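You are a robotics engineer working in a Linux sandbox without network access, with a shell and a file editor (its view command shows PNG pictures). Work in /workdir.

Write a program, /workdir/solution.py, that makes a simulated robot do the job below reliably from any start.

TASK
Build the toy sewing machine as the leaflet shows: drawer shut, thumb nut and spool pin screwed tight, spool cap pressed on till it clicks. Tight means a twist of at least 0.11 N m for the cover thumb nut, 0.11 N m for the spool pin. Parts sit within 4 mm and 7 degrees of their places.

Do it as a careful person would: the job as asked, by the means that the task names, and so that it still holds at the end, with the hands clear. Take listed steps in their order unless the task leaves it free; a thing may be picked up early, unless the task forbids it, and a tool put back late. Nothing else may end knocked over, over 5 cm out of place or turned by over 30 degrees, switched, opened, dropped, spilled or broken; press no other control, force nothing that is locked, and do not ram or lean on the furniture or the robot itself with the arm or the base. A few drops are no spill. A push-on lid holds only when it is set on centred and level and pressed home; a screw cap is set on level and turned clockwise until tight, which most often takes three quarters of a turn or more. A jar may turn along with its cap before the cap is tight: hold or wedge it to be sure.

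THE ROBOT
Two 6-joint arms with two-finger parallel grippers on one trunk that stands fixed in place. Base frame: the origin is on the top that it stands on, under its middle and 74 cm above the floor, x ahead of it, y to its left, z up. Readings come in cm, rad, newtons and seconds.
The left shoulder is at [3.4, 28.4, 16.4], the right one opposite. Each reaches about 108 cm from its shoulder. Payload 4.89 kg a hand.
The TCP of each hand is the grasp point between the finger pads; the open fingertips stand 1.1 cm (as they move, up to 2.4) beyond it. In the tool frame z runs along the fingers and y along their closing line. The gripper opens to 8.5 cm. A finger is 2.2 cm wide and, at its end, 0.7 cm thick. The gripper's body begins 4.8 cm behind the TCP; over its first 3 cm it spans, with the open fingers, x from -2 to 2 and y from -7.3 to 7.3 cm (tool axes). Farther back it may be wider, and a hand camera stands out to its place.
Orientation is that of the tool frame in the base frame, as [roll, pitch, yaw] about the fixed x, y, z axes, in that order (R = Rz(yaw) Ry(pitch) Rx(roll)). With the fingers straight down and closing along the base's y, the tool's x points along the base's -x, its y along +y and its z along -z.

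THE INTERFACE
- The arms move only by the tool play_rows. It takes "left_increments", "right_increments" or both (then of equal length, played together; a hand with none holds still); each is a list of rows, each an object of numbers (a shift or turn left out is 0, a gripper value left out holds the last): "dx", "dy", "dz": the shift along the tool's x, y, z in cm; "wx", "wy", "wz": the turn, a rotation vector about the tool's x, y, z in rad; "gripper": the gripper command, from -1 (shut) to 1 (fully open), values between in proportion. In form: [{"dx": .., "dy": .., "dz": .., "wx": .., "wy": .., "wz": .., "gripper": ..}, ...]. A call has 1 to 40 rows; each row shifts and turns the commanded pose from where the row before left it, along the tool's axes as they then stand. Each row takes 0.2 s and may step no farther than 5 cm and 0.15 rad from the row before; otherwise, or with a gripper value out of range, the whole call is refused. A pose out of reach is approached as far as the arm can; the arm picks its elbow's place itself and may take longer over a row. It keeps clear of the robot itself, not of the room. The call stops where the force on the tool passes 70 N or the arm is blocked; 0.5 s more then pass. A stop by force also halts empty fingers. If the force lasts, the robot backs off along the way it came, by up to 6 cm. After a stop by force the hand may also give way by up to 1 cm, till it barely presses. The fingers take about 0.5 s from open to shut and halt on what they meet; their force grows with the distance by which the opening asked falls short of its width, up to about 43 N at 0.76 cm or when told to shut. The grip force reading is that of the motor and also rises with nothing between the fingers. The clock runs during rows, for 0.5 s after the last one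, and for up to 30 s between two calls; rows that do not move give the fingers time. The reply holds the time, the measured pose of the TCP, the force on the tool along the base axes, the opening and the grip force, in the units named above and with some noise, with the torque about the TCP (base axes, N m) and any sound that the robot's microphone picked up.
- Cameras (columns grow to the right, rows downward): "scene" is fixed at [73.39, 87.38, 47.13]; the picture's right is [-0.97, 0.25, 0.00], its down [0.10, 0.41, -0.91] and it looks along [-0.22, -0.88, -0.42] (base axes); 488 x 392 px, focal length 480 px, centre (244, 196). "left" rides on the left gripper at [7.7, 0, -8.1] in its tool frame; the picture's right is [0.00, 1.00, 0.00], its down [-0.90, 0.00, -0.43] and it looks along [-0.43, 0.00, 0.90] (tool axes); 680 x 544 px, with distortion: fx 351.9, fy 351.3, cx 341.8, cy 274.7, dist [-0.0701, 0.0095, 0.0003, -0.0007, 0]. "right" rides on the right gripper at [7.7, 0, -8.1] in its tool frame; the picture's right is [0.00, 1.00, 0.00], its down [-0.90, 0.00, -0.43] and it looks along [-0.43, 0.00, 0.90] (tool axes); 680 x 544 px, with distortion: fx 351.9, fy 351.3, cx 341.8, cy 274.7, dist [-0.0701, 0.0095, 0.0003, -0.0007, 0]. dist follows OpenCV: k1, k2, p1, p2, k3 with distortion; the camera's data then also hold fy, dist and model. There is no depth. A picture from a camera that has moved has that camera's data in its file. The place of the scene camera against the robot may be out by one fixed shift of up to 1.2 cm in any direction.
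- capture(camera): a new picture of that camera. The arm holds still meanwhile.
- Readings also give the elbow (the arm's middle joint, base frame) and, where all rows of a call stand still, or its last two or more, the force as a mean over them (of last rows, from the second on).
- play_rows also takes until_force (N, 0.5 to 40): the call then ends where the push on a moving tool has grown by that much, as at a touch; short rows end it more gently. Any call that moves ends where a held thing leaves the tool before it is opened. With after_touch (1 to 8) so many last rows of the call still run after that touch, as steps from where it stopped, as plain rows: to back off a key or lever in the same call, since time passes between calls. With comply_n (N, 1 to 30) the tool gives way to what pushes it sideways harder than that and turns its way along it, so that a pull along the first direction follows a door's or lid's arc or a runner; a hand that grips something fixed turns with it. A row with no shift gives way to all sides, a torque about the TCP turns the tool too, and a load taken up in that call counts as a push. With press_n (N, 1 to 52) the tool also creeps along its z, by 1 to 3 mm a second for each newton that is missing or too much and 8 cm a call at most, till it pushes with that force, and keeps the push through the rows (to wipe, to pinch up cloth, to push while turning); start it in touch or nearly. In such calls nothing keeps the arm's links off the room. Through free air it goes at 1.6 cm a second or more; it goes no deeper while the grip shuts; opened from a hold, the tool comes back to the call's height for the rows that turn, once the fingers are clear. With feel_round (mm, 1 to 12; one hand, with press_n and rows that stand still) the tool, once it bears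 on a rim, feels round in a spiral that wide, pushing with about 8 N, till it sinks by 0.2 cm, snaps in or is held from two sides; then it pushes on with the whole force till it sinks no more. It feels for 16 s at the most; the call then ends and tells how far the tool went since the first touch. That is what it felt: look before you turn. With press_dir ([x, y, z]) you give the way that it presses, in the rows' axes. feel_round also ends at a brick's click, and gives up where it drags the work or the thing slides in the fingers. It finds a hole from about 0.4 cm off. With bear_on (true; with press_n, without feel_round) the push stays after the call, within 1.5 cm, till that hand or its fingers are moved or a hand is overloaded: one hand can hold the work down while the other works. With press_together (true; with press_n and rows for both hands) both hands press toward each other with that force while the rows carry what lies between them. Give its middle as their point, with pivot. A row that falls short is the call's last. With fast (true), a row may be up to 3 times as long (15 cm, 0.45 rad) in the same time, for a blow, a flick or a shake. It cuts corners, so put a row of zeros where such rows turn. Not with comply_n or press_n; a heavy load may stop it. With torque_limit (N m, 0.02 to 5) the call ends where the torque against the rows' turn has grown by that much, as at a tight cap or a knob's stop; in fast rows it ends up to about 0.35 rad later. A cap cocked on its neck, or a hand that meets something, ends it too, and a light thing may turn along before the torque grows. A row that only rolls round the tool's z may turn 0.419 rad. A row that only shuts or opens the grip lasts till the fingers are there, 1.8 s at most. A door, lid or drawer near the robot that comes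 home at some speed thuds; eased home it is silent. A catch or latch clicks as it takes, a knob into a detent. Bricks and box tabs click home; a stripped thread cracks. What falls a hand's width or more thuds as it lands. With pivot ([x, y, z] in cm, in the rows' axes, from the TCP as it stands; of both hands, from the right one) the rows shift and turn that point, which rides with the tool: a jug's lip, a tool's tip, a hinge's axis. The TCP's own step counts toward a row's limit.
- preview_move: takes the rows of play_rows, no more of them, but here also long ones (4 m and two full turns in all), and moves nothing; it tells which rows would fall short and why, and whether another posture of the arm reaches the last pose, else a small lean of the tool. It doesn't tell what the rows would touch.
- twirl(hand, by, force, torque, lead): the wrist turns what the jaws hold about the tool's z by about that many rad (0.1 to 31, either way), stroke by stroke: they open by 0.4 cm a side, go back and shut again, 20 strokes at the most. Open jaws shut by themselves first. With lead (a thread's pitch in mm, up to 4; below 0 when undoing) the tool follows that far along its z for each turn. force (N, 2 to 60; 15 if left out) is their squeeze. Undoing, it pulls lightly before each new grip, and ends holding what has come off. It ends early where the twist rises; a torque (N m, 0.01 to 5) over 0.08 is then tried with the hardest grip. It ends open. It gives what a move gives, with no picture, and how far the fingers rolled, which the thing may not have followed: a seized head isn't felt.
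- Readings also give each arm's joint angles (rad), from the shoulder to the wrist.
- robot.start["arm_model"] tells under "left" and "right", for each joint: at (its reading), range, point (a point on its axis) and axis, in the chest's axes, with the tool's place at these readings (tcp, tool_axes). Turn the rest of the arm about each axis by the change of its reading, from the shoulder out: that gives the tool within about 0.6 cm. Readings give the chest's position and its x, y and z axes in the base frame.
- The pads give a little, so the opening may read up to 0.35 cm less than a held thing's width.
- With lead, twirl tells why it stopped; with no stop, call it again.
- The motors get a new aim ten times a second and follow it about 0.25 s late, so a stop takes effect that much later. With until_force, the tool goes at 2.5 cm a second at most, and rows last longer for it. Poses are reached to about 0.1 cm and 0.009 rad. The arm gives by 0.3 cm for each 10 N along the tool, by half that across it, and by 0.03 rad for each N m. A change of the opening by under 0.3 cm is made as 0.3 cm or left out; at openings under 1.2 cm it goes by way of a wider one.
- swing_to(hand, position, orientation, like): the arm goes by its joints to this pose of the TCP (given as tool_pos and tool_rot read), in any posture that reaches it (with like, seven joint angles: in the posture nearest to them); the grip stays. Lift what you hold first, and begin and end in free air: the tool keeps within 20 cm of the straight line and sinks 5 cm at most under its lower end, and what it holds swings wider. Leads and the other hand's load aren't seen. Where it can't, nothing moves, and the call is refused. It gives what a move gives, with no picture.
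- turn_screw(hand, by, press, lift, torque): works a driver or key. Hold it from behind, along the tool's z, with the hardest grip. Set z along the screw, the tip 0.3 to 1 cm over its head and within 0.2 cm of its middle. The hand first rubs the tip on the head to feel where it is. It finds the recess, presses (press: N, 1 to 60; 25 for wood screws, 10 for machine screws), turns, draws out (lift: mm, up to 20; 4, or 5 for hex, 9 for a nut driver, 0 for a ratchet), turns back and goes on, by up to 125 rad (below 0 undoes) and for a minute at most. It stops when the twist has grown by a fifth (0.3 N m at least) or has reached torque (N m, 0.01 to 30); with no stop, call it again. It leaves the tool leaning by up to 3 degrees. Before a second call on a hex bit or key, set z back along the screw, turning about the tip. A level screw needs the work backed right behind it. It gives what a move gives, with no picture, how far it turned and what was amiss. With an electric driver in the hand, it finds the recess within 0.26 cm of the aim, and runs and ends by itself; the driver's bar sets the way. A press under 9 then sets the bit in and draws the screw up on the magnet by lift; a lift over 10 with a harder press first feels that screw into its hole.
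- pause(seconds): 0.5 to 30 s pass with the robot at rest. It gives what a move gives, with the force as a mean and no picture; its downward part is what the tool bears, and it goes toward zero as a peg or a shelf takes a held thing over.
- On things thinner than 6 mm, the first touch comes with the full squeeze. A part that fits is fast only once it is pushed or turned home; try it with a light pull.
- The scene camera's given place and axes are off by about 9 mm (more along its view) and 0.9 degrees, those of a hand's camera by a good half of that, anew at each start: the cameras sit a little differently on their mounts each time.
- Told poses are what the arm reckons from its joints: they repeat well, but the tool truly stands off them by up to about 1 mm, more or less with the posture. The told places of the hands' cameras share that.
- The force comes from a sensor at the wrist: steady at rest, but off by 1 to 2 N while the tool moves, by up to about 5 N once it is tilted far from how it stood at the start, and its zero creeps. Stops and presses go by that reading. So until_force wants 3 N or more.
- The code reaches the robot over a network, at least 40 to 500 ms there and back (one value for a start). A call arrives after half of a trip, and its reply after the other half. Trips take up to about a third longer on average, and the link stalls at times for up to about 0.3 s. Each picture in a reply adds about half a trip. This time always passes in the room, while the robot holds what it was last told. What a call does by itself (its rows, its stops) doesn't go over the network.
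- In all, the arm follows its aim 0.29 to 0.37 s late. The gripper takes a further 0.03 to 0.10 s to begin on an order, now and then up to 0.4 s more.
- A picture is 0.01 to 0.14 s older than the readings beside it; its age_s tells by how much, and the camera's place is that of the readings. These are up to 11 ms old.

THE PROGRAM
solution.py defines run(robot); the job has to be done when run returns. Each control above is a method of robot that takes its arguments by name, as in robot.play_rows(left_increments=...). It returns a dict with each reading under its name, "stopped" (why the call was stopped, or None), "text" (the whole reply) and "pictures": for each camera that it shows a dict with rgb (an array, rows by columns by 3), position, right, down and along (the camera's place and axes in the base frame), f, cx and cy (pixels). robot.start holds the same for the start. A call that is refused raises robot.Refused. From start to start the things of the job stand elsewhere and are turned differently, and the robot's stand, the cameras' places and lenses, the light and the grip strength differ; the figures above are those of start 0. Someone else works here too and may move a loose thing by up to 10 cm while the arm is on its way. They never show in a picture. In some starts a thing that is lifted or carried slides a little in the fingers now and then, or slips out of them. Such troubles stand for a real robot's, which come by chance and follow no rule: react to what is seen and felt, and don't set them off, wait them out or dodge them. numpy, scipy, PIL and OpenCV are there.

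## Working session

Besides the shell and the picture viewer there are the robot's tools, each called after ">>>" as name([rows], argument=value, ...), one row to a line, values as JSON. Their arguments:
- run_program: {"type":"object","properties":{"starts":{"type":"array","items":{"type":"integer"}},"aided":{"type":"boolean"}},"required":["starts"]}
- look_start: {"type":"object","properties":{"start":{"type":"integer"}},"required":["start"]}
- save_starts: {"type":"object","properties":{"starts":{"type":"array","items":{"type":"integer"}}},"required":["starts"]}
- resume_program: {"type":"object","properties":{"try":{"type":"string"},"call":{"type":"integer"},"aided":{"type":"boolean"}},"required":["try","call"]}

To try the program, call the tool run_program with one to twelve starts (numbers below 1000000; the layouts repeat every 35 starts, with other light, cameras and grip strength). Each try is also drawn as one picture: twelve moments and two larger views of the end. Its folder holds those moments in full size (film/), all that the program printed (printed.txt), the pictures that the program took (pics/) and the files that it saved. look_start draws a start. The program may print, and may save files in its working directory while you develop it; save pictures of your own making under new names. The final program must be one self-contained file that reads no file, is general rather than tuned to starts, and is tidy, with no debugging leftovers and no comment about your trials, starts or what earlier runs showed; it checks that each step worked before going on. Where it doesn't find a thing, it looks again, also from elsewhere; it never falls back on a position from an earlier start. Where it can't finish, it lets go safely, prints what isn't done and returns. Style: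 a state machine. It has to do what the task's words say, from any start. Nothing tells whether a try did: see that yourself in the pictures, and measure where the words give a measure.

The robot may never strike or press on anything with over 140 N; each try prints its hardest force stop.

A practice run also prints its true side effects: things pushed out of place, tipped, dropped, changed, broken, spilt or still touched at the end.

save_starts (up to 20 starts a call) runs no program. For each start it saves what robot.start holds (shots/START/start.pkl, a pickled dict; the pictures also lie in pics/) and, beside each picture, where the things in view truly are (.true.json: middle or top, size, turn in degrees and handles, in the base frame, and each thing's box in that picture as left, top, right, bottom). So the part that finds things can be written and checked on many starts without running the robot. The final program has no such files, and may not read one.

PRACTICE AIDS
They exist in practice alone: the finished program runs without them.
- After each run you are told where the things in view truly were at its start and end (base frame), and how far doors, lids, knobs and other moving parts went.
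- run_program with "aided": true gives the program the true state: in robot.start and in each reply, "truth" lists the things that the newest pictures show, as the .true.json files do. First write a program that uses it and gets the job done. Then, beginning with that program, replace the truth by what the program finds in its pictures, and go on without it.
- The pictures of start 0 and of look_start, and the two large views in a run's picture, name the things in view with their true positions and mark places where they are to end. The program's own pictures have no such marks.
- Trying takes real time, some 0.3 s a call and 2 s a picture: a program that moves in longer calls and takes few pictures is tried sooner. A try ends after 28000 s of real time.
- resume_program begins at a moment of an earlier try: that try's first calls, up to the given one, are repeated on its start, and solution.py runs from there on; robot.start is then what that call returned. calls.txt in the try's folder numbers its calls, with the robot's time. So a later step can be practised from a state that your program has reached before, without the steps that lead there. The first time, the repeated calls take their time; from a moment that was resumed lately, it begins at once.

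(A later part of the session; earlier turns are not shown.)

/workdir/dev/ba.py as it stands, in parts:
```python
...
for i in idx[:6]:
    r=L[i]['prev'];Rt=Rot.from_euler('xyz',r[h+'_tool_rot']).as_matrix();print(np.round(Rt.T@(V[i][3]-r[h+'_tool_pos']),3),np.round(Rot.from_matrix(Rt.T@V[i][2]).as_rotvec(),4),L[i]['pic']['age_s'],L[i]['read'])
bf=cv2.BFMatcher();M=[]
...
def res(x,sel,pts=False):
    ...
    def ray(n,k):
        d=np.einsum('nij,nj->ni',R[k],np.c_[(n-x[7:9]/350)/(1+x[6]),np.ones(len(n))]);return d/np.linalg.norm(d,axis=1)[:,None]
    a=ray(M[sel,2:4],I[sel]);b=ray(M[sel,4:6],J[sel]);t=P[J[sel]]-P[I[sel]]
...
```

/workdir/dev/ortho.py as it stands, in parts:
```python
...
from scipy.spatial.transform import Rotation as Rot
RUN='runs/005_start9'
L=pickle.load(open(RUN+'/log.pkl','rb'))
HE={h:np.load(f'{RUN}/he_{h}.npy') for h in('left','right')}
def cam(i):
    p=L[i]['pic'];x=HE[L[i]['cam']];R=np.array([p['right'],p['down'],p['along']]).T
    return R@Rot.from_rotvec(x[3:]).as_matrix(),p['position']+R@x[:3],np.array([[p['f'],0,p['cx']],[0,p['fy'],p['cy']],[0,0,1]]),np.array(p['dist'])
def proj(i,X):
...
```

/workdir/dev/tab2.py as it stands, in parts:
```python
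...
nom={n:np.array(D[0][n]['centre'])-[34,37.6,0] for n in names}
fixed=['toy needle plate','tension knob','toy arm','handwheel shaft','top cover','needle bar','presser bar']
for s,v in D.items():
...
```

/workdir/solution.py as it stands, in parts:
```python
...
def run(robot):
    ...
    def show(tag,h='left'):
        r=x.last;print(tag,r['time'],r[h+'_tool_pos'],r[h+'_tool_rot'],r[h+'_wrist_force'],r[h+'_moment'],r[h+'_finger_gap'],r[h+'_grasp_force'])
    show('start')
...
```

View /workdir/tmp/a.png

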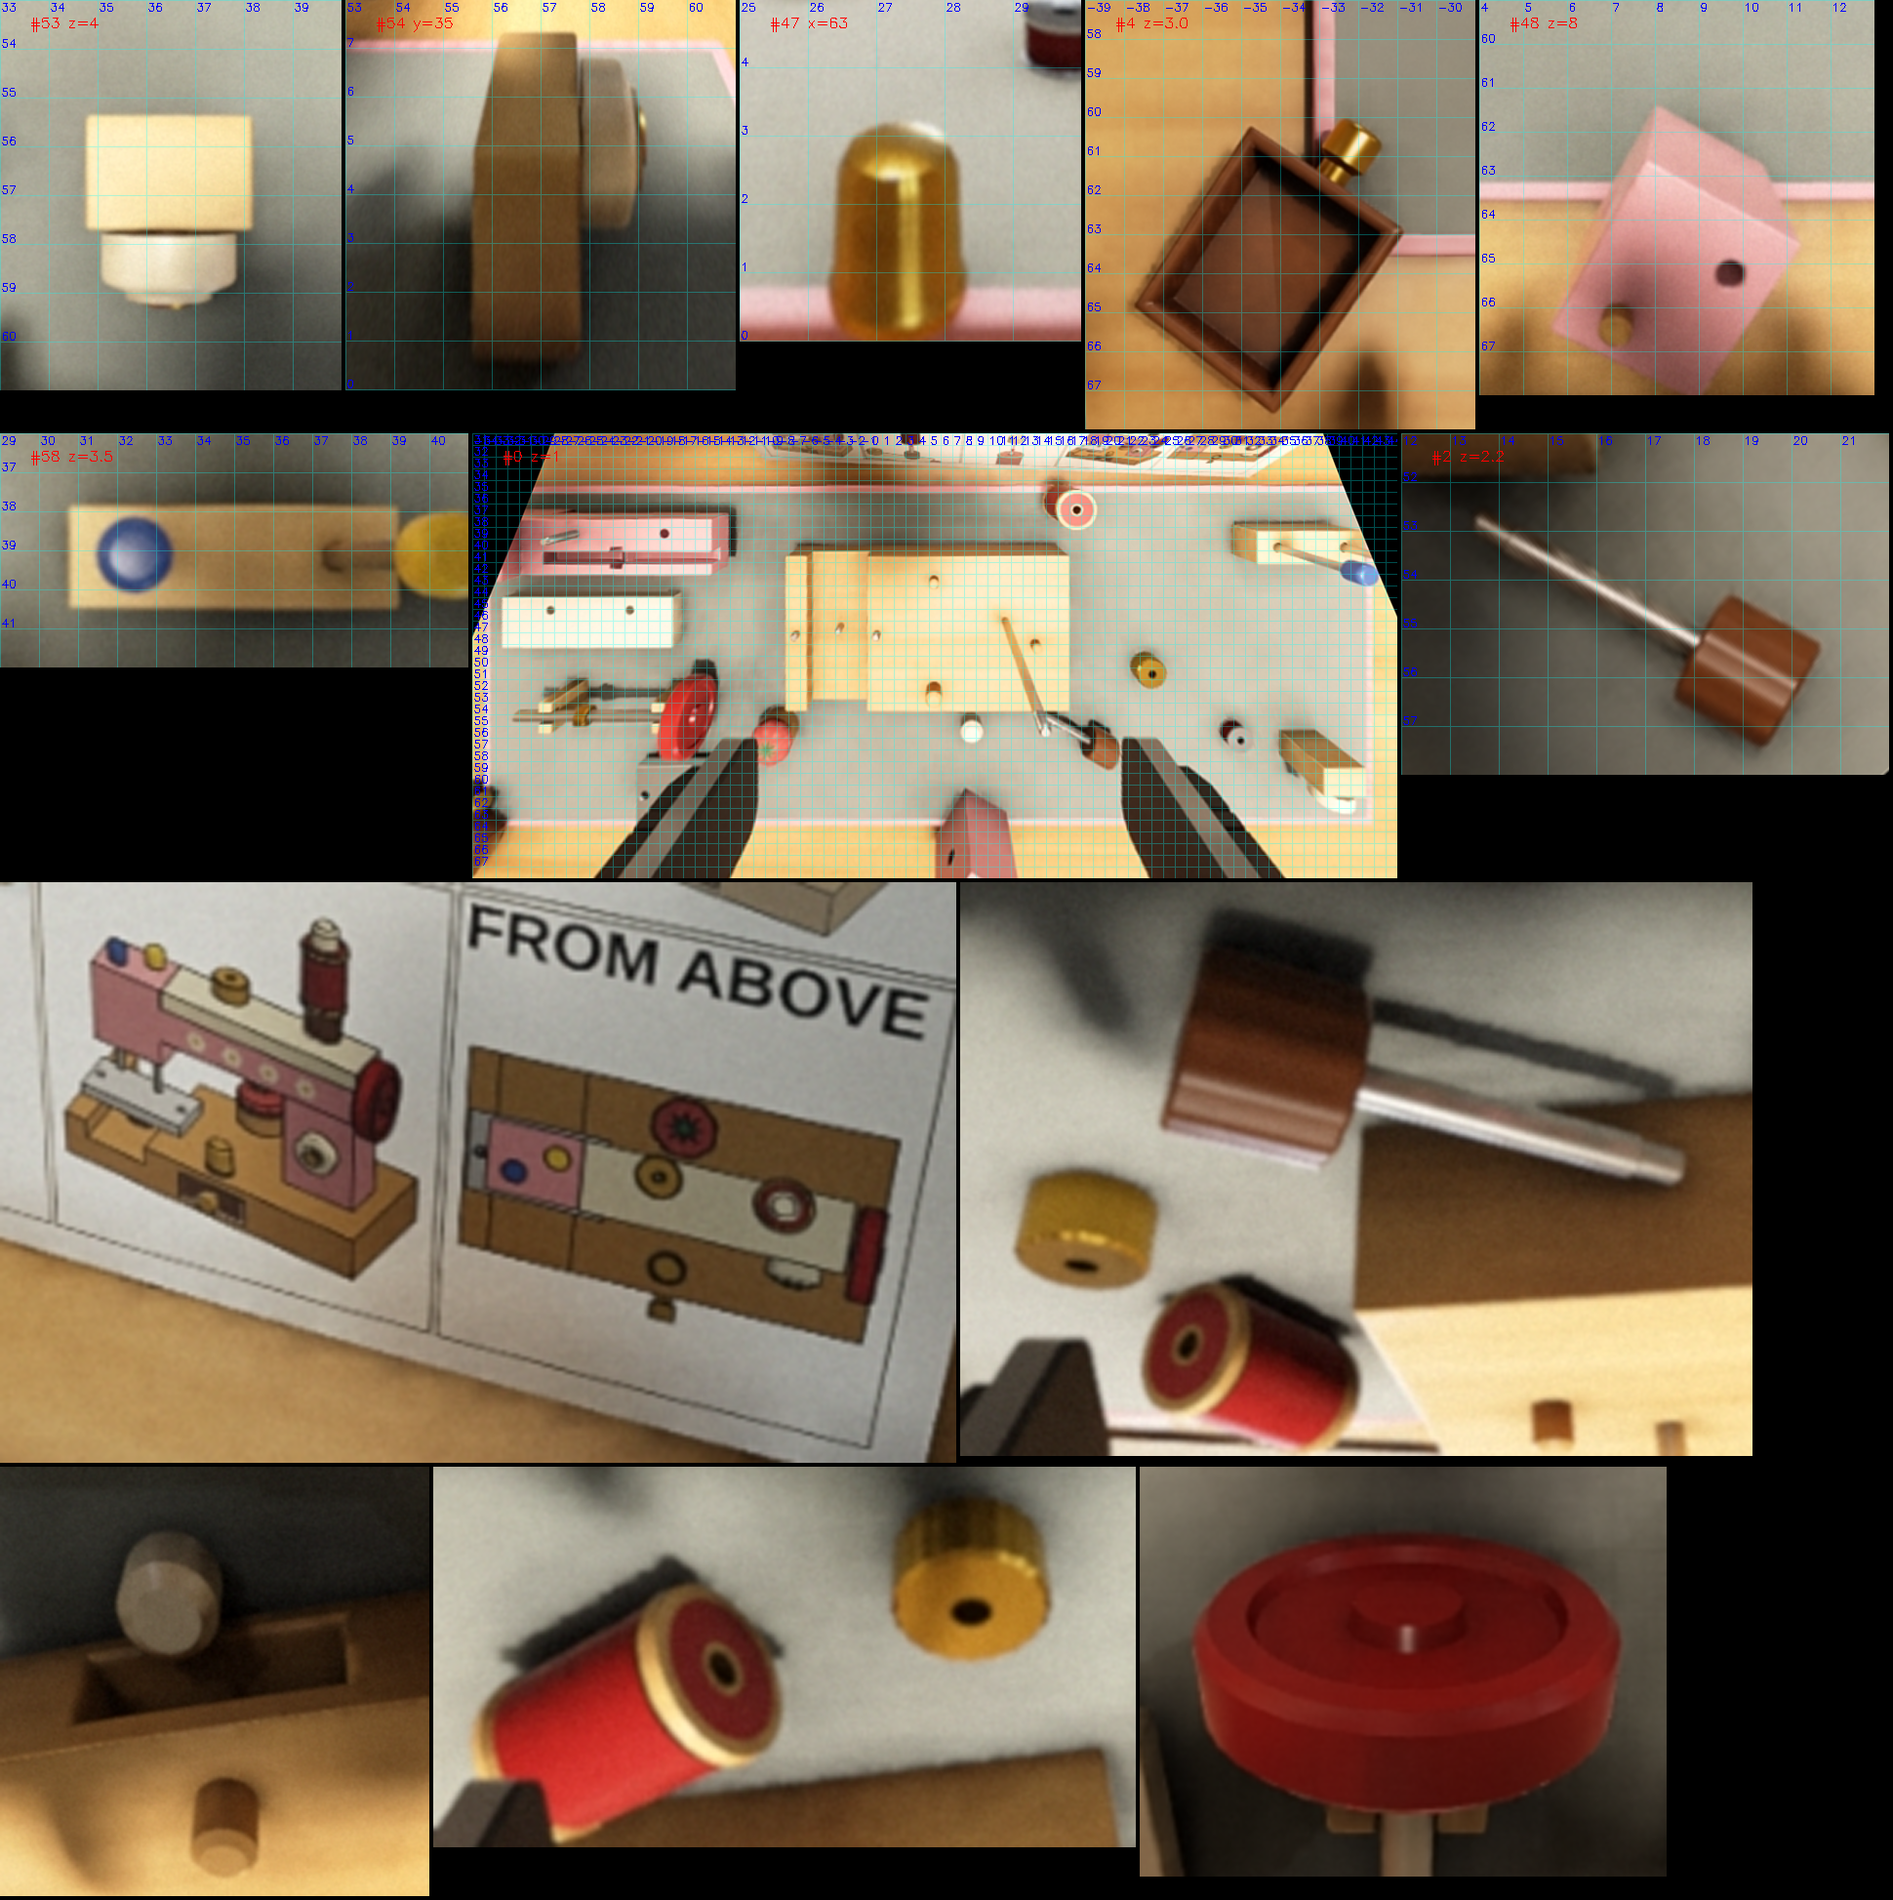

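```bash
mkdir -p /workdir/dev/src && cd /workdir && cat > dev/src/10_geometry.py <<'E'
"""Build the toy sewing machine with two arms.

Every thing on the table has a small solid model.  The models are found in the
hand cameras' pictures by their colours, fitted by their edges, and then serve
to plan grips and ways that touch nothing else.  A state machine (class Job)
takes the parts through the leaflet's steps and checks each of them.

Lengths are in cm and angles in rad.  A pose is a 4 x 4 matrix.
"""
import itertools
from dataclasses import dataclass, field

import cv2
import numpy as np
from scipy import ndimage
from scipy.spatial.transform import Rotation

# ------------------------------------------------------------------ geometry

EX, EY, EZ = np.eye(3)


def rot(vector):
    """Rotation matrices for rotation vectors."""
    return Rotation.from_rotvec(vector).as_matrix()


def rotvec(matrix):
    return Rotation.from_matrix(matrix).as_rotvec()


def pose(place=(0, 0, 0), axes=np.eye(3)):
    place, axes = np.asarray(place, float), np.asarray(axes, float)
    out = np.zeros(np.broadcast_shapes(place.shape[:-1], axes.shape[:-2]) + (4, 4))
    out[..., :3, :3], out[..., :3, 3], out[..., 3, 3] = axes, place, 1
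    return out


def inv(frames):
    return np.linalg.inv(frames)


def put(frames, points):
    """Points of a frame, or of several frames, in the outer frame."""
    return points @ np.swapaxes(frames[..., :3, :3], -1, -2) + frames[..., None, :3, 3]


def shifted(frames, by):
    return pose(by) @ frames


def nudged(frames, twist):
    """Frames shifted by twist[:3] and turned about their origins by twist[3:]."""
    return pose(frames[..., :3, 3] + twist[..., :3], rot(twist[..., 3:]) @ frames[..., :3, :3])


def twist_between(a, b):
    return np.r_[b[:3, 3] - a[:3, 3], rotvec(b[:3, :3] @ a[:3, :3].T)]


def norm(v):
    return np.sqrt(np.einsum('...i,...i', v, v))


def dot(a, b):
    return np.einsum('...i,...i', a, b)


def unit(v):
    return v / (norm(v)[..., None] + 1e-12)


def swing(a, b):
    """The least rotation that takes direction a to direction b."""
    axis = np.cross(a, b)
    if norm(axis) < 1e-9:
        axis = 1e-9 * np.cross(a, np.eye(3)[np.argmin(np.abs(a))])
    return rot(axis / norm(axis) * np.arctan2(norm(axis), a @ b))


def spread(lo, hi, step):
    """Evenly spaced values from lo to hi, both included."""
    return np.linspace(lo, hi, int(np.ceil(abs(hi - lo) / step - 0.013)) + 1)


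def middles(lo, hi, step):
    ends = np.linspace(lo, hi, max(1, int(abs(hi - lo) / step + 0.513)) + 1)
    return (ends[1:] + ends[:-1]) / 2


def ring(count):
    angles = np.arange(count) * 2 * np.pi / count
    return np.c_[np.cos(angles), np.sin(angles), np.zeros(count)]


def grid(*axes):
    return np.stack(np.meshgrid(*axes, indexing='ij'), -1).reshape(-1, len(axes))


@dataclass
class Box:
    """A block, or with no paint a recess, by its spans along x, y and z."""
    x: tuple
    y: tuple
    z: tuple
    paint: str = None

    @property
    def ends(self):
        return np.sort(np.array([self.x, self.y, self.z], float)).T


@dataclass
class Turned:
    """A turned piece along z: (radius, z, paint from here on), bottom to top."""
    profile: list
    at: tuple = (0, 0)


@dataclass
class Hole:
    """The mouth of a bore."""
    at: tuple
    facing: np.ndarray
    radius: float


def peg(x, y, radius, foot, top, paint, bevel=0.0):
    tip = [(radius, top - bevel, paint)] + [(radius - bevel, top, paint)] * (bevel > 0)
    return Turned([(0, foot, paint), (radius, foot, paint), *tip, (0, top, paint)], (x, y))


class Shape:
    """A rigid model: solids for clearance and hiding, edges and skin for seeing."""

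    def __init__(self, *pieces, step=0.3):
        self.pieces, self.step = pieces, step
        solids = []
        for piece in pieces:
            if isinstance(piece, Box) and piece.paint:
                solids.append([*piece.ends.mean(0), *np.ptp(piece.ends, axis=0) / 2, 0])
            elif isinstance(piece, Turned):
                for (r0, z0, _), (r1, z1, _) in itertools.pairwise(piece.profile):
                    if z1 > z0 and min(r0, r1) > 0:
                        solids.append([*piece.at, (z0 + z1) / 2, *[min(r0, r1)] * 2, (z1 - z0) / 2, 1])
        solids = np.array(solids, np.float32)
        self.mid, self.half, self.round = solids[:, :3], solids[:, 3:6], solids[:, 6] > 0
        self.lo, self.hi = (self.mid - self.half).min(0), (self.mid + self.half).max(0)
        self.centre, self.reach = (self.lo + self.hi) / 2.0, norm(self.hi - self.lo) / 2
        self._edges, self._limbs, self._skin = [np.zeros((0, 13))], [np.zeros((0, 5))], []
        for piece in pieces:
            {Box: self._add_box, Turned: self._add_turned, Hole: self._add_hole}[type(piece)](piece)
        self.edges, self.limbs = np.vstack(self._edges), np.vstack(self._limbs)
        skin = np.vstack(self._skin)
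        skin = skin[self.distance(skin[:, :3] + 0.03 * skin[:, 3:6]) > 0]
        self.skin, self.normals, self.paints = skin[:, :3], skin[:, 3:6], skin[:, 6].astype(int)

    @staticmethod
    def _table(points, *columns):
        wide = [np.broadcast_to(c, (len(points), np.shape(c)[-1] if np.ndim(c) else 1)) for c in columns]
        return np.hstack([points, *wide])

    def _in_blocks(self, points):
        inside = np.zeros(len(points), bool)
        for box in self.pieces:
            if isinstance(box, Box):
                inside[((points > box.ends[0]) & (points < box.ends[1])).all(1)] = bool(box.paint)
        return inside

    def _add_box(self, box):
        ends = box.ends
        for i, j, k in ((0, 1, 2), (1, 2, 0), (2, 0, 1)):
            along, u, v = np.eye(3)[[i, j, k]]
            points = grid(middles(*ends[:, i], self.step), ends[:, j], ends[:, k]) @ [along, u, v]
            signs = grid([-1, 1], [-1, 1])
            full = np.array([self._in_blocks(points + 0.02 * (a * u + b * v)) for a, b in signs]).T
            out = -full.astype(float) @ signs
            table = self._table(points, along, out[:, :1] * u, out[:, 1:] * v, 1)
            self._edges.append(table[full.sum(1) % 2 == 1])
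            for side, level in zip((-1, 1), ends[:, i] if box.paint else ()):
                points = grid([level], spread(*ends[:, j], self.step), spread(*ends[:, k], self.step))
                self._skin.append(self._table(points @ [along, u, v], side * along, PAINTS.index(box.paint)))

    def _add_turned(self, piece):
        foot, before = np.array([*piece.at, 0.0]), None
        for (r0, z0, paint), (r1, z1, _) in itertools.pairwise(piece.profile):
            length = np.hypot(r1 - r0, z1 - z0)
            out = np.array([z1 - z0, r0 - r1]) / length
            if before:
                way = ring(self._count(r0))
                crease = paint != before[1] or out @ before[0] < 0.6
                sides = [way * n[0] + EZ * n[1] for n in (before[0], out)]
                self._edges.append(self._table(foot + way * r0 + EZ * z0, np.cross(EZ, way), *sides, crease))
            for t in middles(0, 1, min(self.step, 0.3) / length):
                r, z = r0 + t * (r1 - r0), z0 + t * (z1 - z0)
                way = ring(self._count(r))
                self._skin.append(self._table(foot + way * r + EZ * z, way * out[0] + EZ * out[1],
                                              PAINTS.index(paint)))
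                if z1 - z0 > 0.13:
                    self._limbs.append([[*piece.at, z, r, (r1 - r0) / (z1 - z0)]])
            before = out, paint

    def _add_hole(self, hole):
        way = ring(16) @ swing(EZ, hole.facing).T
        self._edges.append(self._table(hole.at + way * hole.radius, np.cross(hole.facing, way),
                                       hole.facing, hole.facing, 1))

    def _count(self, radius):
        return max(12, int(2 * np.pi * radius / self.step))

    def distance(self, points):
        """How far points of the shape's frame lie outside it."""
        x, y, z = (np.abs(points[..., i, None].astype(np.float32) - self.mid[:, i]) for i in range(3))
        x, y = (np.where(self.round, np.hypot(x, y), x) - self.half[:, 0],
                np.where(self.round, np.float32(-9), y - self.half[:, 1]))
        z -= self.half[:, 2]
        outside = np.sqrt(np.maximum(x, 0) ** 2 + np.maximum(y, 0) ** 2 + np.maximum(z, 0) ** 2)
        return (outside + np.minimum(np.maximum(np.maximum(x, y), z), 0)).min(-1)

    def hides(self, points, eyes, grown):
        """Which lines of sight, given in the shape's frame, pass through it."""
        sight = unit(eyes - points)
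        ahead = np.maximum(dot(self.centre - points, sight), 0)
        hidden = norm(points + ahead[:, None] * sight - self.centre) < self.reach + 2 * abs(grown)
        start = points[hidden].astype(np.float32).T[..., None] - self.mid.T[:, None]
        way = sight[hidden].astype(np.float32).T[..., None] + np.float32(1e-9)
        half = np.maximum(self.half + np.float32(grown), 0).T
        mid, span = -start / way, half[:, None] / np.abs(way)
        enter, leave = (mid - span).max(0), (mid + span).min(0)
        if self.round.any():
            flat = way[0] ** 2 + way[1] ** 2
            mid = -(start[0] * way[0] + start[1] * way[1]) / flat
            span = np.sqrt(np.maximum(mid ** 2 - (start[0] ** 2 + start[1] ** 2 - half[0] ** 2) / flat, 0))
            enter = np.where(self.round, np.maximum(enter, mid - span), enter)
            leave = np.where(self.round, np.minimum(leave, mid + span), leave)
        far = norm(eyes - points)[hidden, None]
        hidden[hidden] = (np.minimum(leave, far) > np.maximum(enter, 0)).any(1)
        return hidden

    def outline(self, eyes):
        """Edge points seen from eyes: (which eye, which sample, point, tangent)."""
        point, tangent, side_a, side_b, crease = np.split(self.edges, [3, 6, 9, 12], axis=1)
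        a, b = (eyes @ side.T > dot(point, side) for side in (side_a, side_b))
        eye, sample = np.nonzero((a ^ b) | (a & (crease.T > 0)))
        found = [(eye, sample, point[sample], tangent[sample])]
        axis, radius, slope = self.limbs[:, :3], self.limbs[:, 3], self.limbs[:, 4]
        rel = eyes[:, None] - axis
        cosine = (radius + slope * rel[..., 2]) / (np.hypot(rel[..., 0], rel[..., 1]) + 1e-9)
        eye, sample = np.nonzero(np.abs(cosine) < 0.9)
        for n, side in enumerate((-1, 1)):
            angle = np.arctan2(rel[eye, sample, 1], rel[eye, sample, 0]) + side * np.arccos(cosine[eye, sample])
            way = np.c_[np.cos(angle), np.sin(angle), 0 * angle]
            found.append((eye, len(point) + 2 * sample + n, axis[sample] + way * radius[sample, None],
                          unit(way * slope[sample, None] + EZ)))
        eye, sample, point, tangent = map(np.concatenate, zip(*found))
        seen = ~self.hides(point, eyes[eye], -0.03)
        return eye[seen], sample[seen], point[seen], tangent[seen]


@dataclass(eq=False)
class Body:
    """A shape at a pose."""
    shape: Shape
    pose: np.ndarray

    @property
    def centre(self):
        return put(self.pose, self.shape.centre[None])[0]

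    @property
    def skin(self):
        return put(self.pose, self.shape.skin)

    def distance(self, points, limit):
        """How far points lie outside the body, counted up to limit."""
        local = (points - self.pose[:3, 3]) @ self.pose[:3, :3]
        near = ((local > self.shape.lo - limit) & (local < self.shape.hi + limit)).all(-1)
        out = np.full(points.shape[:-1], float(limit))
        out[near] = np.minimum(self.shape.distance(local[near]), limit)
        return out

    def hides(self, points, eye, grown=-0.04):
        back = inv(self.pose)
        return self.shape.hides(put(back, points), put(back, eye[None]), grown)


E
cat > dev/src/20_kit.py <<'E'
# ------------------------------------------------------------------- the kit

PAINTS = ['mat', 'wood', 'pink', 'red', 'brass', 'brown', 'cream', 'steel', 'blue', 'yellow', 'dark']

# The base's x points to its drawer side, its y to the pillar's end.
BASE = Shape(
    Box((-6, 6), (-11, 11), (0, 1.7), 'wood'),
    Box((-6, 6), (-11, -9.35), (1.7, 3.2), 'wood'),
    Box((-6, 6), (-4.65, 11), (1.7, 3.2), 'wood'),
    Box((0.2, 6), (-2.05, 3.05), (0.5, 2.7)),
    peg(0, -7, 0.25, 1.7, 3.1, 'steel', 0.08),
    peg(0, -10.1, 0.3, 3.2, 4.0, 'steel', 0.1),
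    peg(0, -3.9, 0.3, 3.2, 4.0, 'steel', 0.1),
    peg(-4.1, 0.5, 0.4, 3.2, 4.1, 'wood', 0.1),
    peg(4.3, 0.5, 0.6, 3.2, 4.8, 'wood', 0.1),
    peg(0.8, 8.3, 0.4, 3.2, 4.0, 'wood', 0.1),
    peg(-1, 6, 0.3, 3.2, 15.5, 'steel', 0.08), step=0.5)

MAT = Shape(Box((-14.7, 14.7), (-37, 37), (0, 1), 'mat'), step=1.5)
LEAFLET = Shape(Box((-0.4, 0), (-21, 21), (0, 30), 'cream'), step=1.5)

SHAPES = {
    'bobbin': Shape(Turned([
        (0, 0, 'dark'), (0.3, 0, 'steel'), (1.0, 0, 'steel'), (1.0, 0.15, 'steel'), (0.93, 0.15, 'red'),
        (0.93, 1.05, 'steel'), (1.0, 1.05, 'steel'), (1.0, 1.2, 'steel'), (0.3, 1.2, 'dark'),
        (0, 1.2, '')]), step=0.22),
    'drawer': Shape(
        Box((-2.45, 2.45), (0, 2), (-5.8, 0), 'brown'),
        Box((-2.15, 2.15), (0.3, 2), (-5.5, -0.3)),
        Turned([(0, 0, 'brass'), (0.33, 0, 'brass'), (0.33, 0.7, 'brass'), (0.65, 0.7, 'brass'),
                (0.65, 1.55, 'brass'), (0.5, 1.7, 'brass'), (0, 1.7, '')], (0, 1)), step=0.35),
    'plate': Shape(
        Box((-2.4, 2.4), (-3.8, 3.8), (0, 0.9), 'steel'),
        *[Hole((0, y, z), way, 0.36) for y in (-3.1, 3.1) for z, way in ((0, -EZ), (0.9, EZ))], step=0.4),
    'pincushion': Shape(Turned([
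        (0, 0, 'dark'), (0.46, 0, 'wood'), (1.6, 0, 'wood'), (1.6, 1.4, 'red'), (1.45, 1.42, 'red'),
        (1.62, 2.05, 'red'), (1.35, 2.6, 'red'), (0.8, 2.92, 'red'), (0, 3, '')])),
    'thimble': Shape(Turned([
        (0, 0, 'dark'), (0.67, 0, 'brass'), (0.95, 0, 'brass'), (0.95, 0.25, 'brass'), (0.9, 0.27, 'brass'),
        (0.88, 1.8, 'brass'), (0.72, 2.08, 'brass'), (0.4, 2.2, 'brass'), (0, 2.2, '')]), step=0.22),
    'pillar': Shape(
        Box((-2.1, 2.1), (-2.5, 2.5), (0, 7), 'pink'),
        peg(0.8, 1.3, 0.4, 7, 7.8, 'wood', 0.1),
        Hole((-1, -1, 7), EZ, 0.36), Hole((-1, -1, 0), -EZ, 0.36), Hole((0.8, 1.3, 0), -EZ, 0.46),
        Hole((2.1, 0, 3.5), EX, 0.46), step=0.4),
    'knob': Shape(Turned([
        (0, -1.5, 'wood'), (0.4, -1.5, 'wood'), (0.4, 0, 'cream'), (1.4, 0, 'cream'), (1.4, 1.0, 'cream'),
        (0.9, 1.2, 'cream'), (0.85, 1.38, 'cream'), (0.5, 1.38, 'brass'), (0, 1.5, '')]), step=0.25),
    'arm': Shape(
        Box((-2.1, 2.1), (-9.5, -4.5), (-2, 4), 'pink'),
        Box((-2.1, 2.1), (-4.5, 9.5), (0, 2.6), 'pink'),
        Box((0.34, 1.26), (-2.9, 9.5), (1.4, 2.6)),
        Box((0, 1.6), (1.95, 3.0), (1.1, 2.6)),
        peg(-1, -0.5, 0.3, 2.6, 5.1, 'steel', 0.08),
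        Hole((-1, 6, 2.6), EZ, 0.36), Hole((-1, 6, 0), -EZ, 0.36), Hole((0.8, 8.3, 0), -EZ, 0.46),
        *[Hole((x, y, z), way, 0.36) for x, y in ((-0.7, -5.75), (0.7, -8.05))
          for z, way in ((-2, -EZ), (4, EZ))], step=0.45),
    'shaft': Shape(Turned([
        (0, -12.6, 'steel'), (0.4, -12.6, 'steel'), (0.4, -7.65, 'brass'), (0.7, -7.65, 'brass'),
        (0.7, -6.85, 'brass'), (0.4, -6.85, 'steel'), (0.4, 0, 'red'), (2.6, 0, 'red'), (2.8, 0.15, 'red'),
        (2.8, 1.25, 'red'), (2.5, 1.4, 'red'), (0, 1.4, '')]), step=0.35),
    'cover': Shape(
        Box((-2.1, 2.1), (-7, 7), (0, 1.4), 'cream'),
        *[Hole((-1, y, z), way, 0.36) for y in (-3, 3.5) for z, way in ((0, -EZ), (1.4, EZ))], step=0.45),
    'pin': Shape(Turned([
        (0, 0, 'dark'), (0.33, 0, 'brown'), (1.25, 0, 'brown'), (1.25, 2.1, 'brown'), (0.3, 2.1, 'steel'),
        (0.3, 6.7, 'steel'), (0.25, 6.75, 'steel'), (0.25, 7.4, 'steel'), (0, 7.4, '')]), step=0.25),
    'nut': Shape(Turned([
        (0, 0, 'dark'), (0.33, 0, 'brass'), (1.2, 0, 'brass'), (1.2, 1.4, 'brass'), (0.33, 1.4, 'dark'),
        (0, 1.4, '')]), step=0.25),
    'needle bar': Shape(Turned([
        (0, -8.4, 'steel'), (0.3, -8.4, 'steel'), (0.3, 0, 'blue'), (0.7, 0, 'blue'), (0.7, 1.25, 'blue'),
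        (0.45, 1.48, 'blue'), (0, 1.5, '')]), step=0.25),
    'presser bar': Shape(Turned([
        (0, -9.8, 'steel'), (0.3, -9.8, 'steel'), (0.3, 0, 'yellow'), (0.7, 0, 'yellow'),
        (0.7, 1.25, 'yellow'), (0.45, 1.48, 'yellow'), (0, 1.5, '')]), step=0.25),
    'spool': Shape(Turned([
        (0, 0, 'dark'), (0.36, 0, 'red'), (1.2, 0, 'wood'), (1.5, 0, 'wood'), (1.5, 0.35, 'wood'),
        (1.42, 0.35, 'red'), (1.42, 4.05, 'wood'), (1.5, 4.05, 'wood'), (1.5, 4.4, 'wood'), (1.2, 4.4, 'red'),
        (0.36, 4.4, 'dark'), (0, 4.4, '')])),
    'cap': Shape(Turned([
        (0, 0, 'dark'), (0.3, 0, 'cream'), (0.9, 0, 'cream'), (0.9, 1.1, 'cream'), (0.62, 1.4, 'cream'),
        (0, 1.4, '')]), step=0.2),
}


E
cat > dev/src/30_vision.py <<'E'
# ------------------------------------------------------------ fitting by edges

class View:
    """A hand camera's picture, with the hands that may be in the way."""

    def __init__(self, picture, mount, screens):
        self.rgb, self.mount, self.screens = picture['rgb'], mount, screens
        axes = Rotation.from_matrix(np.array([picture[k] for k in ('right', 'down', 'along')]).T).as_matrix()
        self.told = pose(picture['position'], axes)
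        self.trim = np.zeros(6)
        self.focal = np.array([picture['f'], picture.get('fy', picture['f'])])
        self.middle = np.array([picture['cx'], picture['cy']])
        self.lens = picture.get('dist', np.zeros(5))
        smooth = cv2.GaussianBlur(self.rgb.astype(np.float32), (0, 0), 0.7)
        gx, gy = (cv2.Sobel(smooth, -1, a, 1 - a, scale=1 / 8) for a in (1, 0))
        tensor = np.dstack([dot(gx, gx), dot(gx, gy), dot(gy, gy)])
        self.tensor = tensor / np.float32(1.5 + 4 * np.median(tensor[..., 0] + tensor[..., 2]))
        self.colours = None

    @property
    def pose(self):
        """The told pose, set right for the camera's mount and for this posture."""
        return nudged(self.told @ pose(self.mount[:3], rot(self.mount[3:])), self.trim)

    def project(self, points):
        """Pixels of points, and which of them lie in the picture."""
        camera = self.pose
        local = (points - camera[:3, 3]) @ camera[:3, :3]
        depth = np.maximum(local[..., 2], 1e-3)
        x, y = local[..., 0] / depth, local[..., 1] / depth
        k1, k2, p1, p2, k3 = self.lens
        rr = np.minimum(x * x + y * y, 2.5)
        gain = 1 + rr * (k1 + rr * (k2 + rr * k3)) + 2 * (p1 * y + p2 * x)
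        pixels = np.stack([x * gain + p2 * rr, y * gain + p1 * rr], -1) * self.focal + self.middle
        height, width = self.rgb.shape[:2]
        u, v = pixels[..., 0], pixels[..., 1]
        return pixels, (depth > 2) & (rr < 2.5) & (u > 3) & (v > 3) & (u < width - 4) & (v < height - 4)

    def sees(self, points, others=()):
        """Which points are in the picture and not behind a hand or one of the others."""
        seen = self.project(points)[1]
        eye = self.pose[:3, 3]
        if not seen.any():
            return seen
        centre = points[seen].mean(0)
        reach, way = norm(points[seen] - centre).max(), unit(eye - centre)
        for body, grown in [(b, -0.06) for b in others] + [(b, 0.04) for b in self.screens]:
            rel = body.centre - centre
            if norm(rel - way * max(rel @ way, 0)) < reach + body.shape.reach:
                seen[seen] = ~body.hides(points[seen], eye, grown)
        return seen


def sample(image, pixels):
    """Values of an image of up to four channels between its pixels."""
    flat = pixels.reshape(-1, 2).astype(np.float32)
    padded = np.pad(flat, ((0, -len(flat) % 256 + 256), (0, 0))).reshape(-1, 256, 2)
    values = cv2.remap(image, padded, None, cv2.INTER_LINEAR, borderMode=cv2.BORDER_REPLICATE)
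    return values.reshape(-1, *image.shape[2:])[:len(flat)].reshape(*pixels.shape[:-1], *image.shape[2:])


@dataclass
class Matches:
    """Model edge points and the picture's nearest edges."""
    guess: np.ndarray     # which pose the point belongs to
    sample: np.ndarray    # which of the model's samples it is
    point: np.ndarray
    slope: np.ndarray     # pixels across the edge for each cm that the point moves
    offset: np.ndarray    # pixels to the edge found
    clear: np.ndarray     # how distinct that edge is, 0 to 1

    def support(self, blur=0.9):
        return self.clear * np.exp(-0.5 * (self.offset / blur) ** 2)

    def rows(self, origin):
        return np.hstack([self.slope, np.cross(self.point - origin, self.slope)])


def match_edges(view, shape, poses, radius, others=()):
    camera = view.pose
    eyes = np.einsum('hji,hj->hi', poses[:, :3, :3], camera[:3, 3] - poses[:, :3, 3])
    guess, which, point, tangent = shape.outline(eyes)
    point = np.einsum('nij,nj->ni', poses[guess, :3, :3], point) + poses[guess, :3, 3]
    tangent = np.einsum('nij,nj->ni', poses[guess, :3, :3], tangent)
    across = np.cross(tangent, unit(point - camera[:3, 3]))
    keep = (norm(across) > 0.25) & view.sees(point, others)
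    guess, which, point, tangent, across = (a[keep] for a in (guess, which, point, tangent, unit(across)))
    pixel, ahead, aside = view.project(np.array([point, point + 0.01 * tangent, point + 0.01 * across]))[0]
    along = unit(ahead - pixel)
    normal = along[:, ::-1] * [1, -1]
    steps = np.arange(-radius - 1, radius + 2)
    tensor = sample(view.tensor, pixel[:, None] + normal[:, None] * steps[:, None])
    nx, ny = normal.T.astype(np.float32)[..., None]
    power = tensor[..., 0] * nx * nx + 2 * tensor[..., 1] * nx * ny + tensor[..., 2] * ny * ny
    power = np.maximum(power, 1e-6)
    clear = (power / (1 + power + 6 * (tensor[..., 0] + tensor[..., 2] - power)))[:, 1:-1]
    clear *= (power[:, 1:-1] >= power[:, :-2]) & (power[:, 1:-1] > power[:, 2:])
    best = np.argmax(clear * power[:, 1:-1] ** 0.1 * np.exp(-(steps[1:-1] / radius) ** 2), 1)
    n = np.arange(len(best))
    a, b, c = (np.log(power[n, best + i]) for i in range(3))
    offset = steps[best + 1] + np.clip(0.5 * (c - a) / np.maximum(2 * b - a - c, 1e-6), -0.5, 0.5)
    slope = across * dot(aside - pixel, normal)[:, None] / 0.01
    return Matches(guess, which, point, slope, offset, clear[n, best])


def weights(matches, radius):
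    return matches.clear ** 2 / (1 + (matches.offset / (0.35 * radius)) ** 2)


def refine(shape, poses, views, others=(), radii=(6, 4, 3, 2, 2), give=(1.0, 0.4)):
    """Fit several guesses at a shape's pose, each by itself.

    Gives the poses, the share of their edges that the pictures bear out, and
    how many edge points were in view.
    """
    poses = poses @ pose(shape.centre)
    back, count = pose(-shape.centre), len(poses)
    for radius in radii:
        normal = np.tile(np.diag(np.repeat(give, 3) ** -2.0) * radius ** 2, (count, 1, 1))
        pull = np.zeros((count, 6))
        for view in views:
            found = match_edges(view, shape, poses @ back, radius, others)
            rows = found.rows(poses[found.guess, :3, 3])
            share = (found.guess == np.arange(count)[:, None]) * weights(found, radius)
            normal += (share @ (rows[:, :, None] * rows[:, None]).reshape(-1, 36)).reshape(-1, 6, 6)
            pull += share @ (rows * found.offset[:, None])
        poses = nudged(poses, np.linalg.solve(normal, pull[..., None])[..., 0])
    return (poses @ back, *edge_support(shape, poses @ back, views, others))


def edge_support(shape, poses, views, others=(), blur=0.9):
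    total, seen = np.zeros((2, len(poses)))
    for view in views:
        found = match_edges(view, shape, poses, int(2 * blur + 1), others)
        total += np.bincount(found.guess, found.support(blur), len(poses))
        seen += np.bincount(found.guess, minlength=len(poses))
    return total / (seen + 5), seen


def adjust(groups, views, others=(), radii=(4, 3, 2, 2), mounts=()):
    """Fit bodies and cameras to each other.

    A group is (bodies that move as one, how far they may: shift and turn along
    the room's axes).  Each view may give a little, as the arm's true posture
    does, and the given camera mounts are set right as well.
    """
    give = [g for _, g in groups] + [[0.04] * 3 + [0.0008] * 3] * len(views)
    give += [[0.4] * 3 + [0.01] * 3] * len(mounts)
    stiffness = np.ravel(give) ** -2.0
    state = [np.zeros(6) for _ in groups] + [v.trim for v in views] + list(mounts)
    everything = [b for bodies, _ in groups for b in bodies] + list(others)
    for radius in radii:
        normal, pull = np.diag(stiffness), -stiffness * np.ravel(state)
        for (g, (bodies, _)), (v, view) in itertools.product(enumerate(groups), enumerate(views)):
            camera = view.pose
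            for body in bodies:
                found = match_edges(view, body.shape, body.pose[None], radius,
                                    [b for b in everything if b is not body])
                by_camera = -found.rows(camera[:3, 3])
                blocks = {g: found.rows(bodies[0].centre), len(groups) + v: by_camera}
                for m, mount in enumerate(mounts, len(groups) + len(views)):
                    if mount is view.mount:
                        blocks[m] = (by_camera.reshape(-1, 3) @ camera[:3, :3]).reshape(-1, 6)
                rows = np.hstack(list(blocks.values()))
                slots = np.concatenate([6 * b + np.arange(6) for b in blocks])
                weighted = rows.T * weights(found, radius) / (0.6 * radius) ** 2
                normal[np.ix_(slots, slots)] += weighted @ rows
                pull[slots] += weighted @ found.offset
        steps = np.linalg.solve(normal, pull).reshape(-1, 6)
        for value, step in zip(state, steps):
            value += step
        for (bodies, _), step in zip(groups, steps):
            pivot = pose(bodies[0].centre)
            for body in bodies:
                body.pose = nudged(pivot, step) @ inv(pivot) @ body.pose
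    return np.sqrt(np.diag(np.linalg.inv(normal))).reshape(-1, 6)[:len(groups)]


E
cat > dev/src/40_hand.py <<'E'
# ------------------------------------------------------------ hands and arms

def finger_tip(gap):
    """How far the fingertips stand beyond the TCP at an opening."""
    return np.sqrt(5.75 ** 2 - (gap / 2 - 0.57) ** 2) - 3.3


def pad_boxes(gap):
    tip = finger_tip(gap)
    return [Box((-1.1, 1.1), (s * gap / 2, s * (gap / 2 + 0.75)), (tip - 3.75, tip), 'dark') for s in (-1, 1)]


_HANDS = {}


def hand_shape(gap):
    gap = round(float(gap), 2)
    if gap not in _HANDS:
        tip, side = finger_tip(gap), gap / 2
        boxes = pad_boxes(gap)
        for s in (-1, 1):
            boxes += [Box((-0.8, 0.8), (s * (side + 0.7), s * (side + 1.45)), (tip - 3.75, tip - 0.7), 'dark'),
                      Box((-1.4, 1.4), (s * (side + 0.15), s * (side + 2.4)), (tip - 5.6, tip - 3.7), 'dark'),
                      Box((-2, 2), (s * (side + 0.1), s * (side + 1.5)), (tip - 5.6, tip - 3.8), 'dark'),
                      Box((-2, 2), (s * (0.5 + side / 2), s * (5.2 + side / 2)), (-9, tip - 5.2), 'dark')]
        boxes += [Box((-2, 2), (-3.8, 3.8), (-8, -5.5), 'dark')]
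        _HANDS[gap] = Shape(*boxes, step=0.55)
    return _HANDS[gap]


E
cat > dev/lib.py <<'E'
import glob,os,sys,pickle,time,json
_d=os.path.dirname(os.path.abspath(__file__))
for _f in sorted(glob.glob(_d+'/src/*.py')): exec(compile(open(_f).read(),_f,'exec'))
np.set_printoptions(precision=3,suppress=True,linewidth=170)
def tool_pose(r,h): return pose(r[h+'_tool_pos'],Rotation.from_euler('xyz',r[h+'_tool_rot']).as_matrix())
def load_views(run,mounts=None):
    L=pickle.load(open(run+'/log.pkl','rb'))
    mounts=mounts or {h:np.zeros(6) for h in('left','right')}
    V=[]
    for l in L:
        r=l['prev']
        V.append(View(l['pic'],mounts.get(l['cam'],np.zeros(6)),[Body(hand_shape(r[h+'_finger_gap']),tool_pose(r,h)) for h in('left','right')]))
    return L,V,mounts
def draw(view,bodies,focus=None,scale=3,size=None,others=(),label='',plain=False):
    im=np.ascontiguousarray(view.rgb[:,:,::-1])
    x0=y0=0
    if focus is not None:
        px=view.project(focus.skin)[0];c=(px.min(0)+px.max(0))/2;r=min(np.ptp(px,axis=0).max()/2*1.15+8,340)
        x0,y0=int(c[0]-r),int(c[1]-r);n=int(2*r)
        im=cv2.warpAffine(im,np.float32([[1,0,-x0],[0,1,-y0]]),(n,n))
        if size: scale=size/n
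    im=cv2.resize(im,None,fx=scale,fy=scale,interpolation=cv2.INTER_CUBIC)
    for b in ([] if plain else bodies):
        m=match_edges(view,b.shape,b.pose[None],2,[o for o in list(bodies)+list(others) if o is not b])
        for p,q in zip((view.project(m.point)[0]-[x0,y0]+0.5)*scale-0.5,m.support()):
            cv2.circle(im,(int(round(p[0])),int(round(p[1]))),1 if scale>1.4 else 0,(0,255,0) if q>0.3 else (255,0,255),-1)
    cv2.putText(im,label,(3,13),0,0.45,(0,0,0),3);cv2.putText(im,label,(3,13),0,0.45,(0,255,255),1)
    return im
def sheet(ims,cols,out='tmp/a.png'):
    H=max(i.shape[0] for i in ims);W=max(i.shape[1] for i in ims)
    M=np.zeros(((len(ims)+cols-1)//cols*H,cols*W,3),np.uint8)
    for k,i in enumerate(ims): M[k//cols*H:k//cols*H+i.shape[0],k%cols*W:k%cols*W+i.shape[1]]=i
    cv2.imwrite(out,M)
def centred(shape,c,R=np.eye(3)): return pose(c,R)@pose(-shape.centre)
def yawR(d): return rot(EZ*np.radians(d))
E
cat > dev/fit9.py <<'E'
import sys;sys.path.insert(0,'dev')
from lib import *
RUN='runs/005_start9'
L,V,mounts=load_views(RUN,{h:np.load(f'{RUN}/he_{h}.npy') for h in('left','right')})
S=SHAPES
def B(n,c,R=np.eye(3)): return Body(S[n],centred(S[n],c,R))
DR=np.array([EY,EZ,EX]).T
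W={'base':Body(BASE,pose([45.5,5,1])),'mat':Body(MAT,pose([48.8,3.5,0])),
'plate':B('plate',[59.5,-15,2.15]),'pincushion':B('pincushion',[54.8,-7.6,2.5]),'arm':Body(S['arm'],pose([38.5,-20.6,3])),
'shaft':B('shaft',[52,-19.95,4.1],swing(EZ,EY)),'cover':B('cover',[45.5,-23,1.7]),'drawer':B('drawer',[63.2,-33.8,1.8],yawR(145)@rot(-EY*0.21)@DR),
'bobbin':B('bobbin',[55.4,30.8,1.6]),'thimble':B('thimble',[63,27.4,2.1]),'pillar':B('pillar',[63.4,8.6,4.9],yawR(-121)),
'knob':B('knob',[57.4,36.5,4],rot(EY*1.62)),'needle bar':B('needle bar',[39,32.4,5.95]),'presser bar':B('presser bar',[39,37.6,6.65]),
'spool':B('spool',[35.8,16.2,3.2]),'nut':B('nut',[49.8,23.4,1.7]),'pin':B('pin',[54.6,16.8,2.25],yawR(-119)@swing(EZ,EX)),'cap':B('cap',[54.7,8.6,1.7])}
views=V[:52]
t=time.time()
free=[1,1,1,.3,.3,.3]
adjust([([b],free if n not in('base','cover','arm') else [1,1,.01,.001,.001,.1]) for n,b in W.items() if n!='mat'],views,radii=(8,6,4,3,2,2),mounts=list(mounts.values()))
print(time.time()-t,mounts,np.std([v.trim for v in views],0))
for n,b in W.items(): print(n,b.centre,b.pose[:3,3],rotvec(b.pose[:3,:3]),edge_support(b.shape,b.pose[None],views,[o for o in W.values() if o is not b]))
pickle.dump(({n:b.pose for n,b in W.items()},mounts,[v.trim for v in V]),open('tmp/fit9.pkl','wb'))
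sel=[('base',0),('base',2),('base',13),('drawer',4),('drawer',8),('plate',13),('pincushion',13),('pincushion',15),('arm',23),('shaft',24),('shaft',28),('cover',23),('bobbin',39),('bobbin',47),('thimble',47),('pillar',48),('pillar',49),('knob',41),('needle bar',39),('spool',1),('nut',41),('pin',2),('cap',51),('mat',0)]
sheet([draw(V[i],[W[n]],W[n],size=320,others=W.values(),label=f'{n} {i}') for n,i in sel],6)
E
python3 dev/fit9.py
```

```text
8.242060661315918 {'left': array([-0.175,  0.304,  0.284,  0.007, -0.008,  0.007]), 'right': array([ 0.132,  0.023, -0.409,  0.014,  0.001, -0.003])} [0.023 0.041 0.033 0.001 0.    0.   ]
base [45.536  4.985  8.819] [45.545  4.96   1.069] [-0.003 -0.001 -0.001] (array([0.6]), array([9934.]))
mat [48.8  3.5  0.5] [48.8  3.5  0. ] [0. 0. 0.] (array([0.326]), array([2317.]))
plate [ 59.555 -15.065   2.119] [ 59.556 -15.067   1.669] [-0.004 -0.002 -0.002] (array([0.669]), array([3133.]))
pincushion [54.852 -7.655  2.591] [54.853 -7.663  1.131] [-0.006 -0.     0.   ] (array([0.437]), array([2592.]))
arm [ 38.505 -20.602   4.526] [ 38.502 -20.606   2.976] [-0.003  0.002 -0.002] (array([0.666]), array([6864.]))
shaft [ 52.031 -19.908   4.089] [ 52.035 -14.308   4.071] [-1.574  0.001 -0.001] (array([0.504]), array([5363.]))
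cover [ 45.512 -23.054   1.667] [ 45.511 -23.055   0.967] [-0.001  0.001 -0.002] (array([0.737]), array([3508.]))
drawer [ 63.238 -33.89    1.847] [ 61.529 -32.558   1.135] [ 0.934 -1.478 -1.825] (array([0.439]), array([3752.]))
bobbin [55.486 30.793  1.468] [55.491 30.822  0.869] [ 0.049 -0.008 -0.   ] (array([0.49]), array([2084.]))
thimble [63.08  27.357  1.923] [63.069 27.368  0.824] [ 0.011  0.01  -0.   ] (array([0.415]), array([1096.]))
pillar [63.492  8.57   4.83 ] [63.518  8.567  0.93 ] [ 0.006 -0.005 -2.107] (array([0.487]), array([2945.]))
knob [57.589 36.481  3.859] [57.649 36.481  3.857] [ 0.     1.601 -0.001] (array([0.298]), array([1825.]))
needle bar [39.05  32.412  5.918] [39.044 32.444  9.378] [-0.009 -0.002 -0.   ] (array([0.375]), array([987.]))
presser bar [39.033 37.622  6.595] [39.02  37.63  10.755] [-0.002 -0.003 -0.   ] (array([0.341]), array([670.]))
spool [35.817 16.207  3.144] [35.786 16.211  0.944] [0.002 0.014 0.   ] (array([0.524]), array([1986.]))
nut [49.869 23.373  1.571] [49.898 23.38   0.872] [ 0.009 -0.041 -0.   ] (array([0.57]), array([944.]))
pin [54.637 16.747  2.1  ] [56.428 19.984  2.04 ] [ 1.556  0.917 -1.581] (array([0.448]), array([2686.]))
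cap [54.768  8.55   1.641] [54.772  8.545  0.941] [-0.007 -0.006 -0.   ] (array([0.67]), array([796.]))
```

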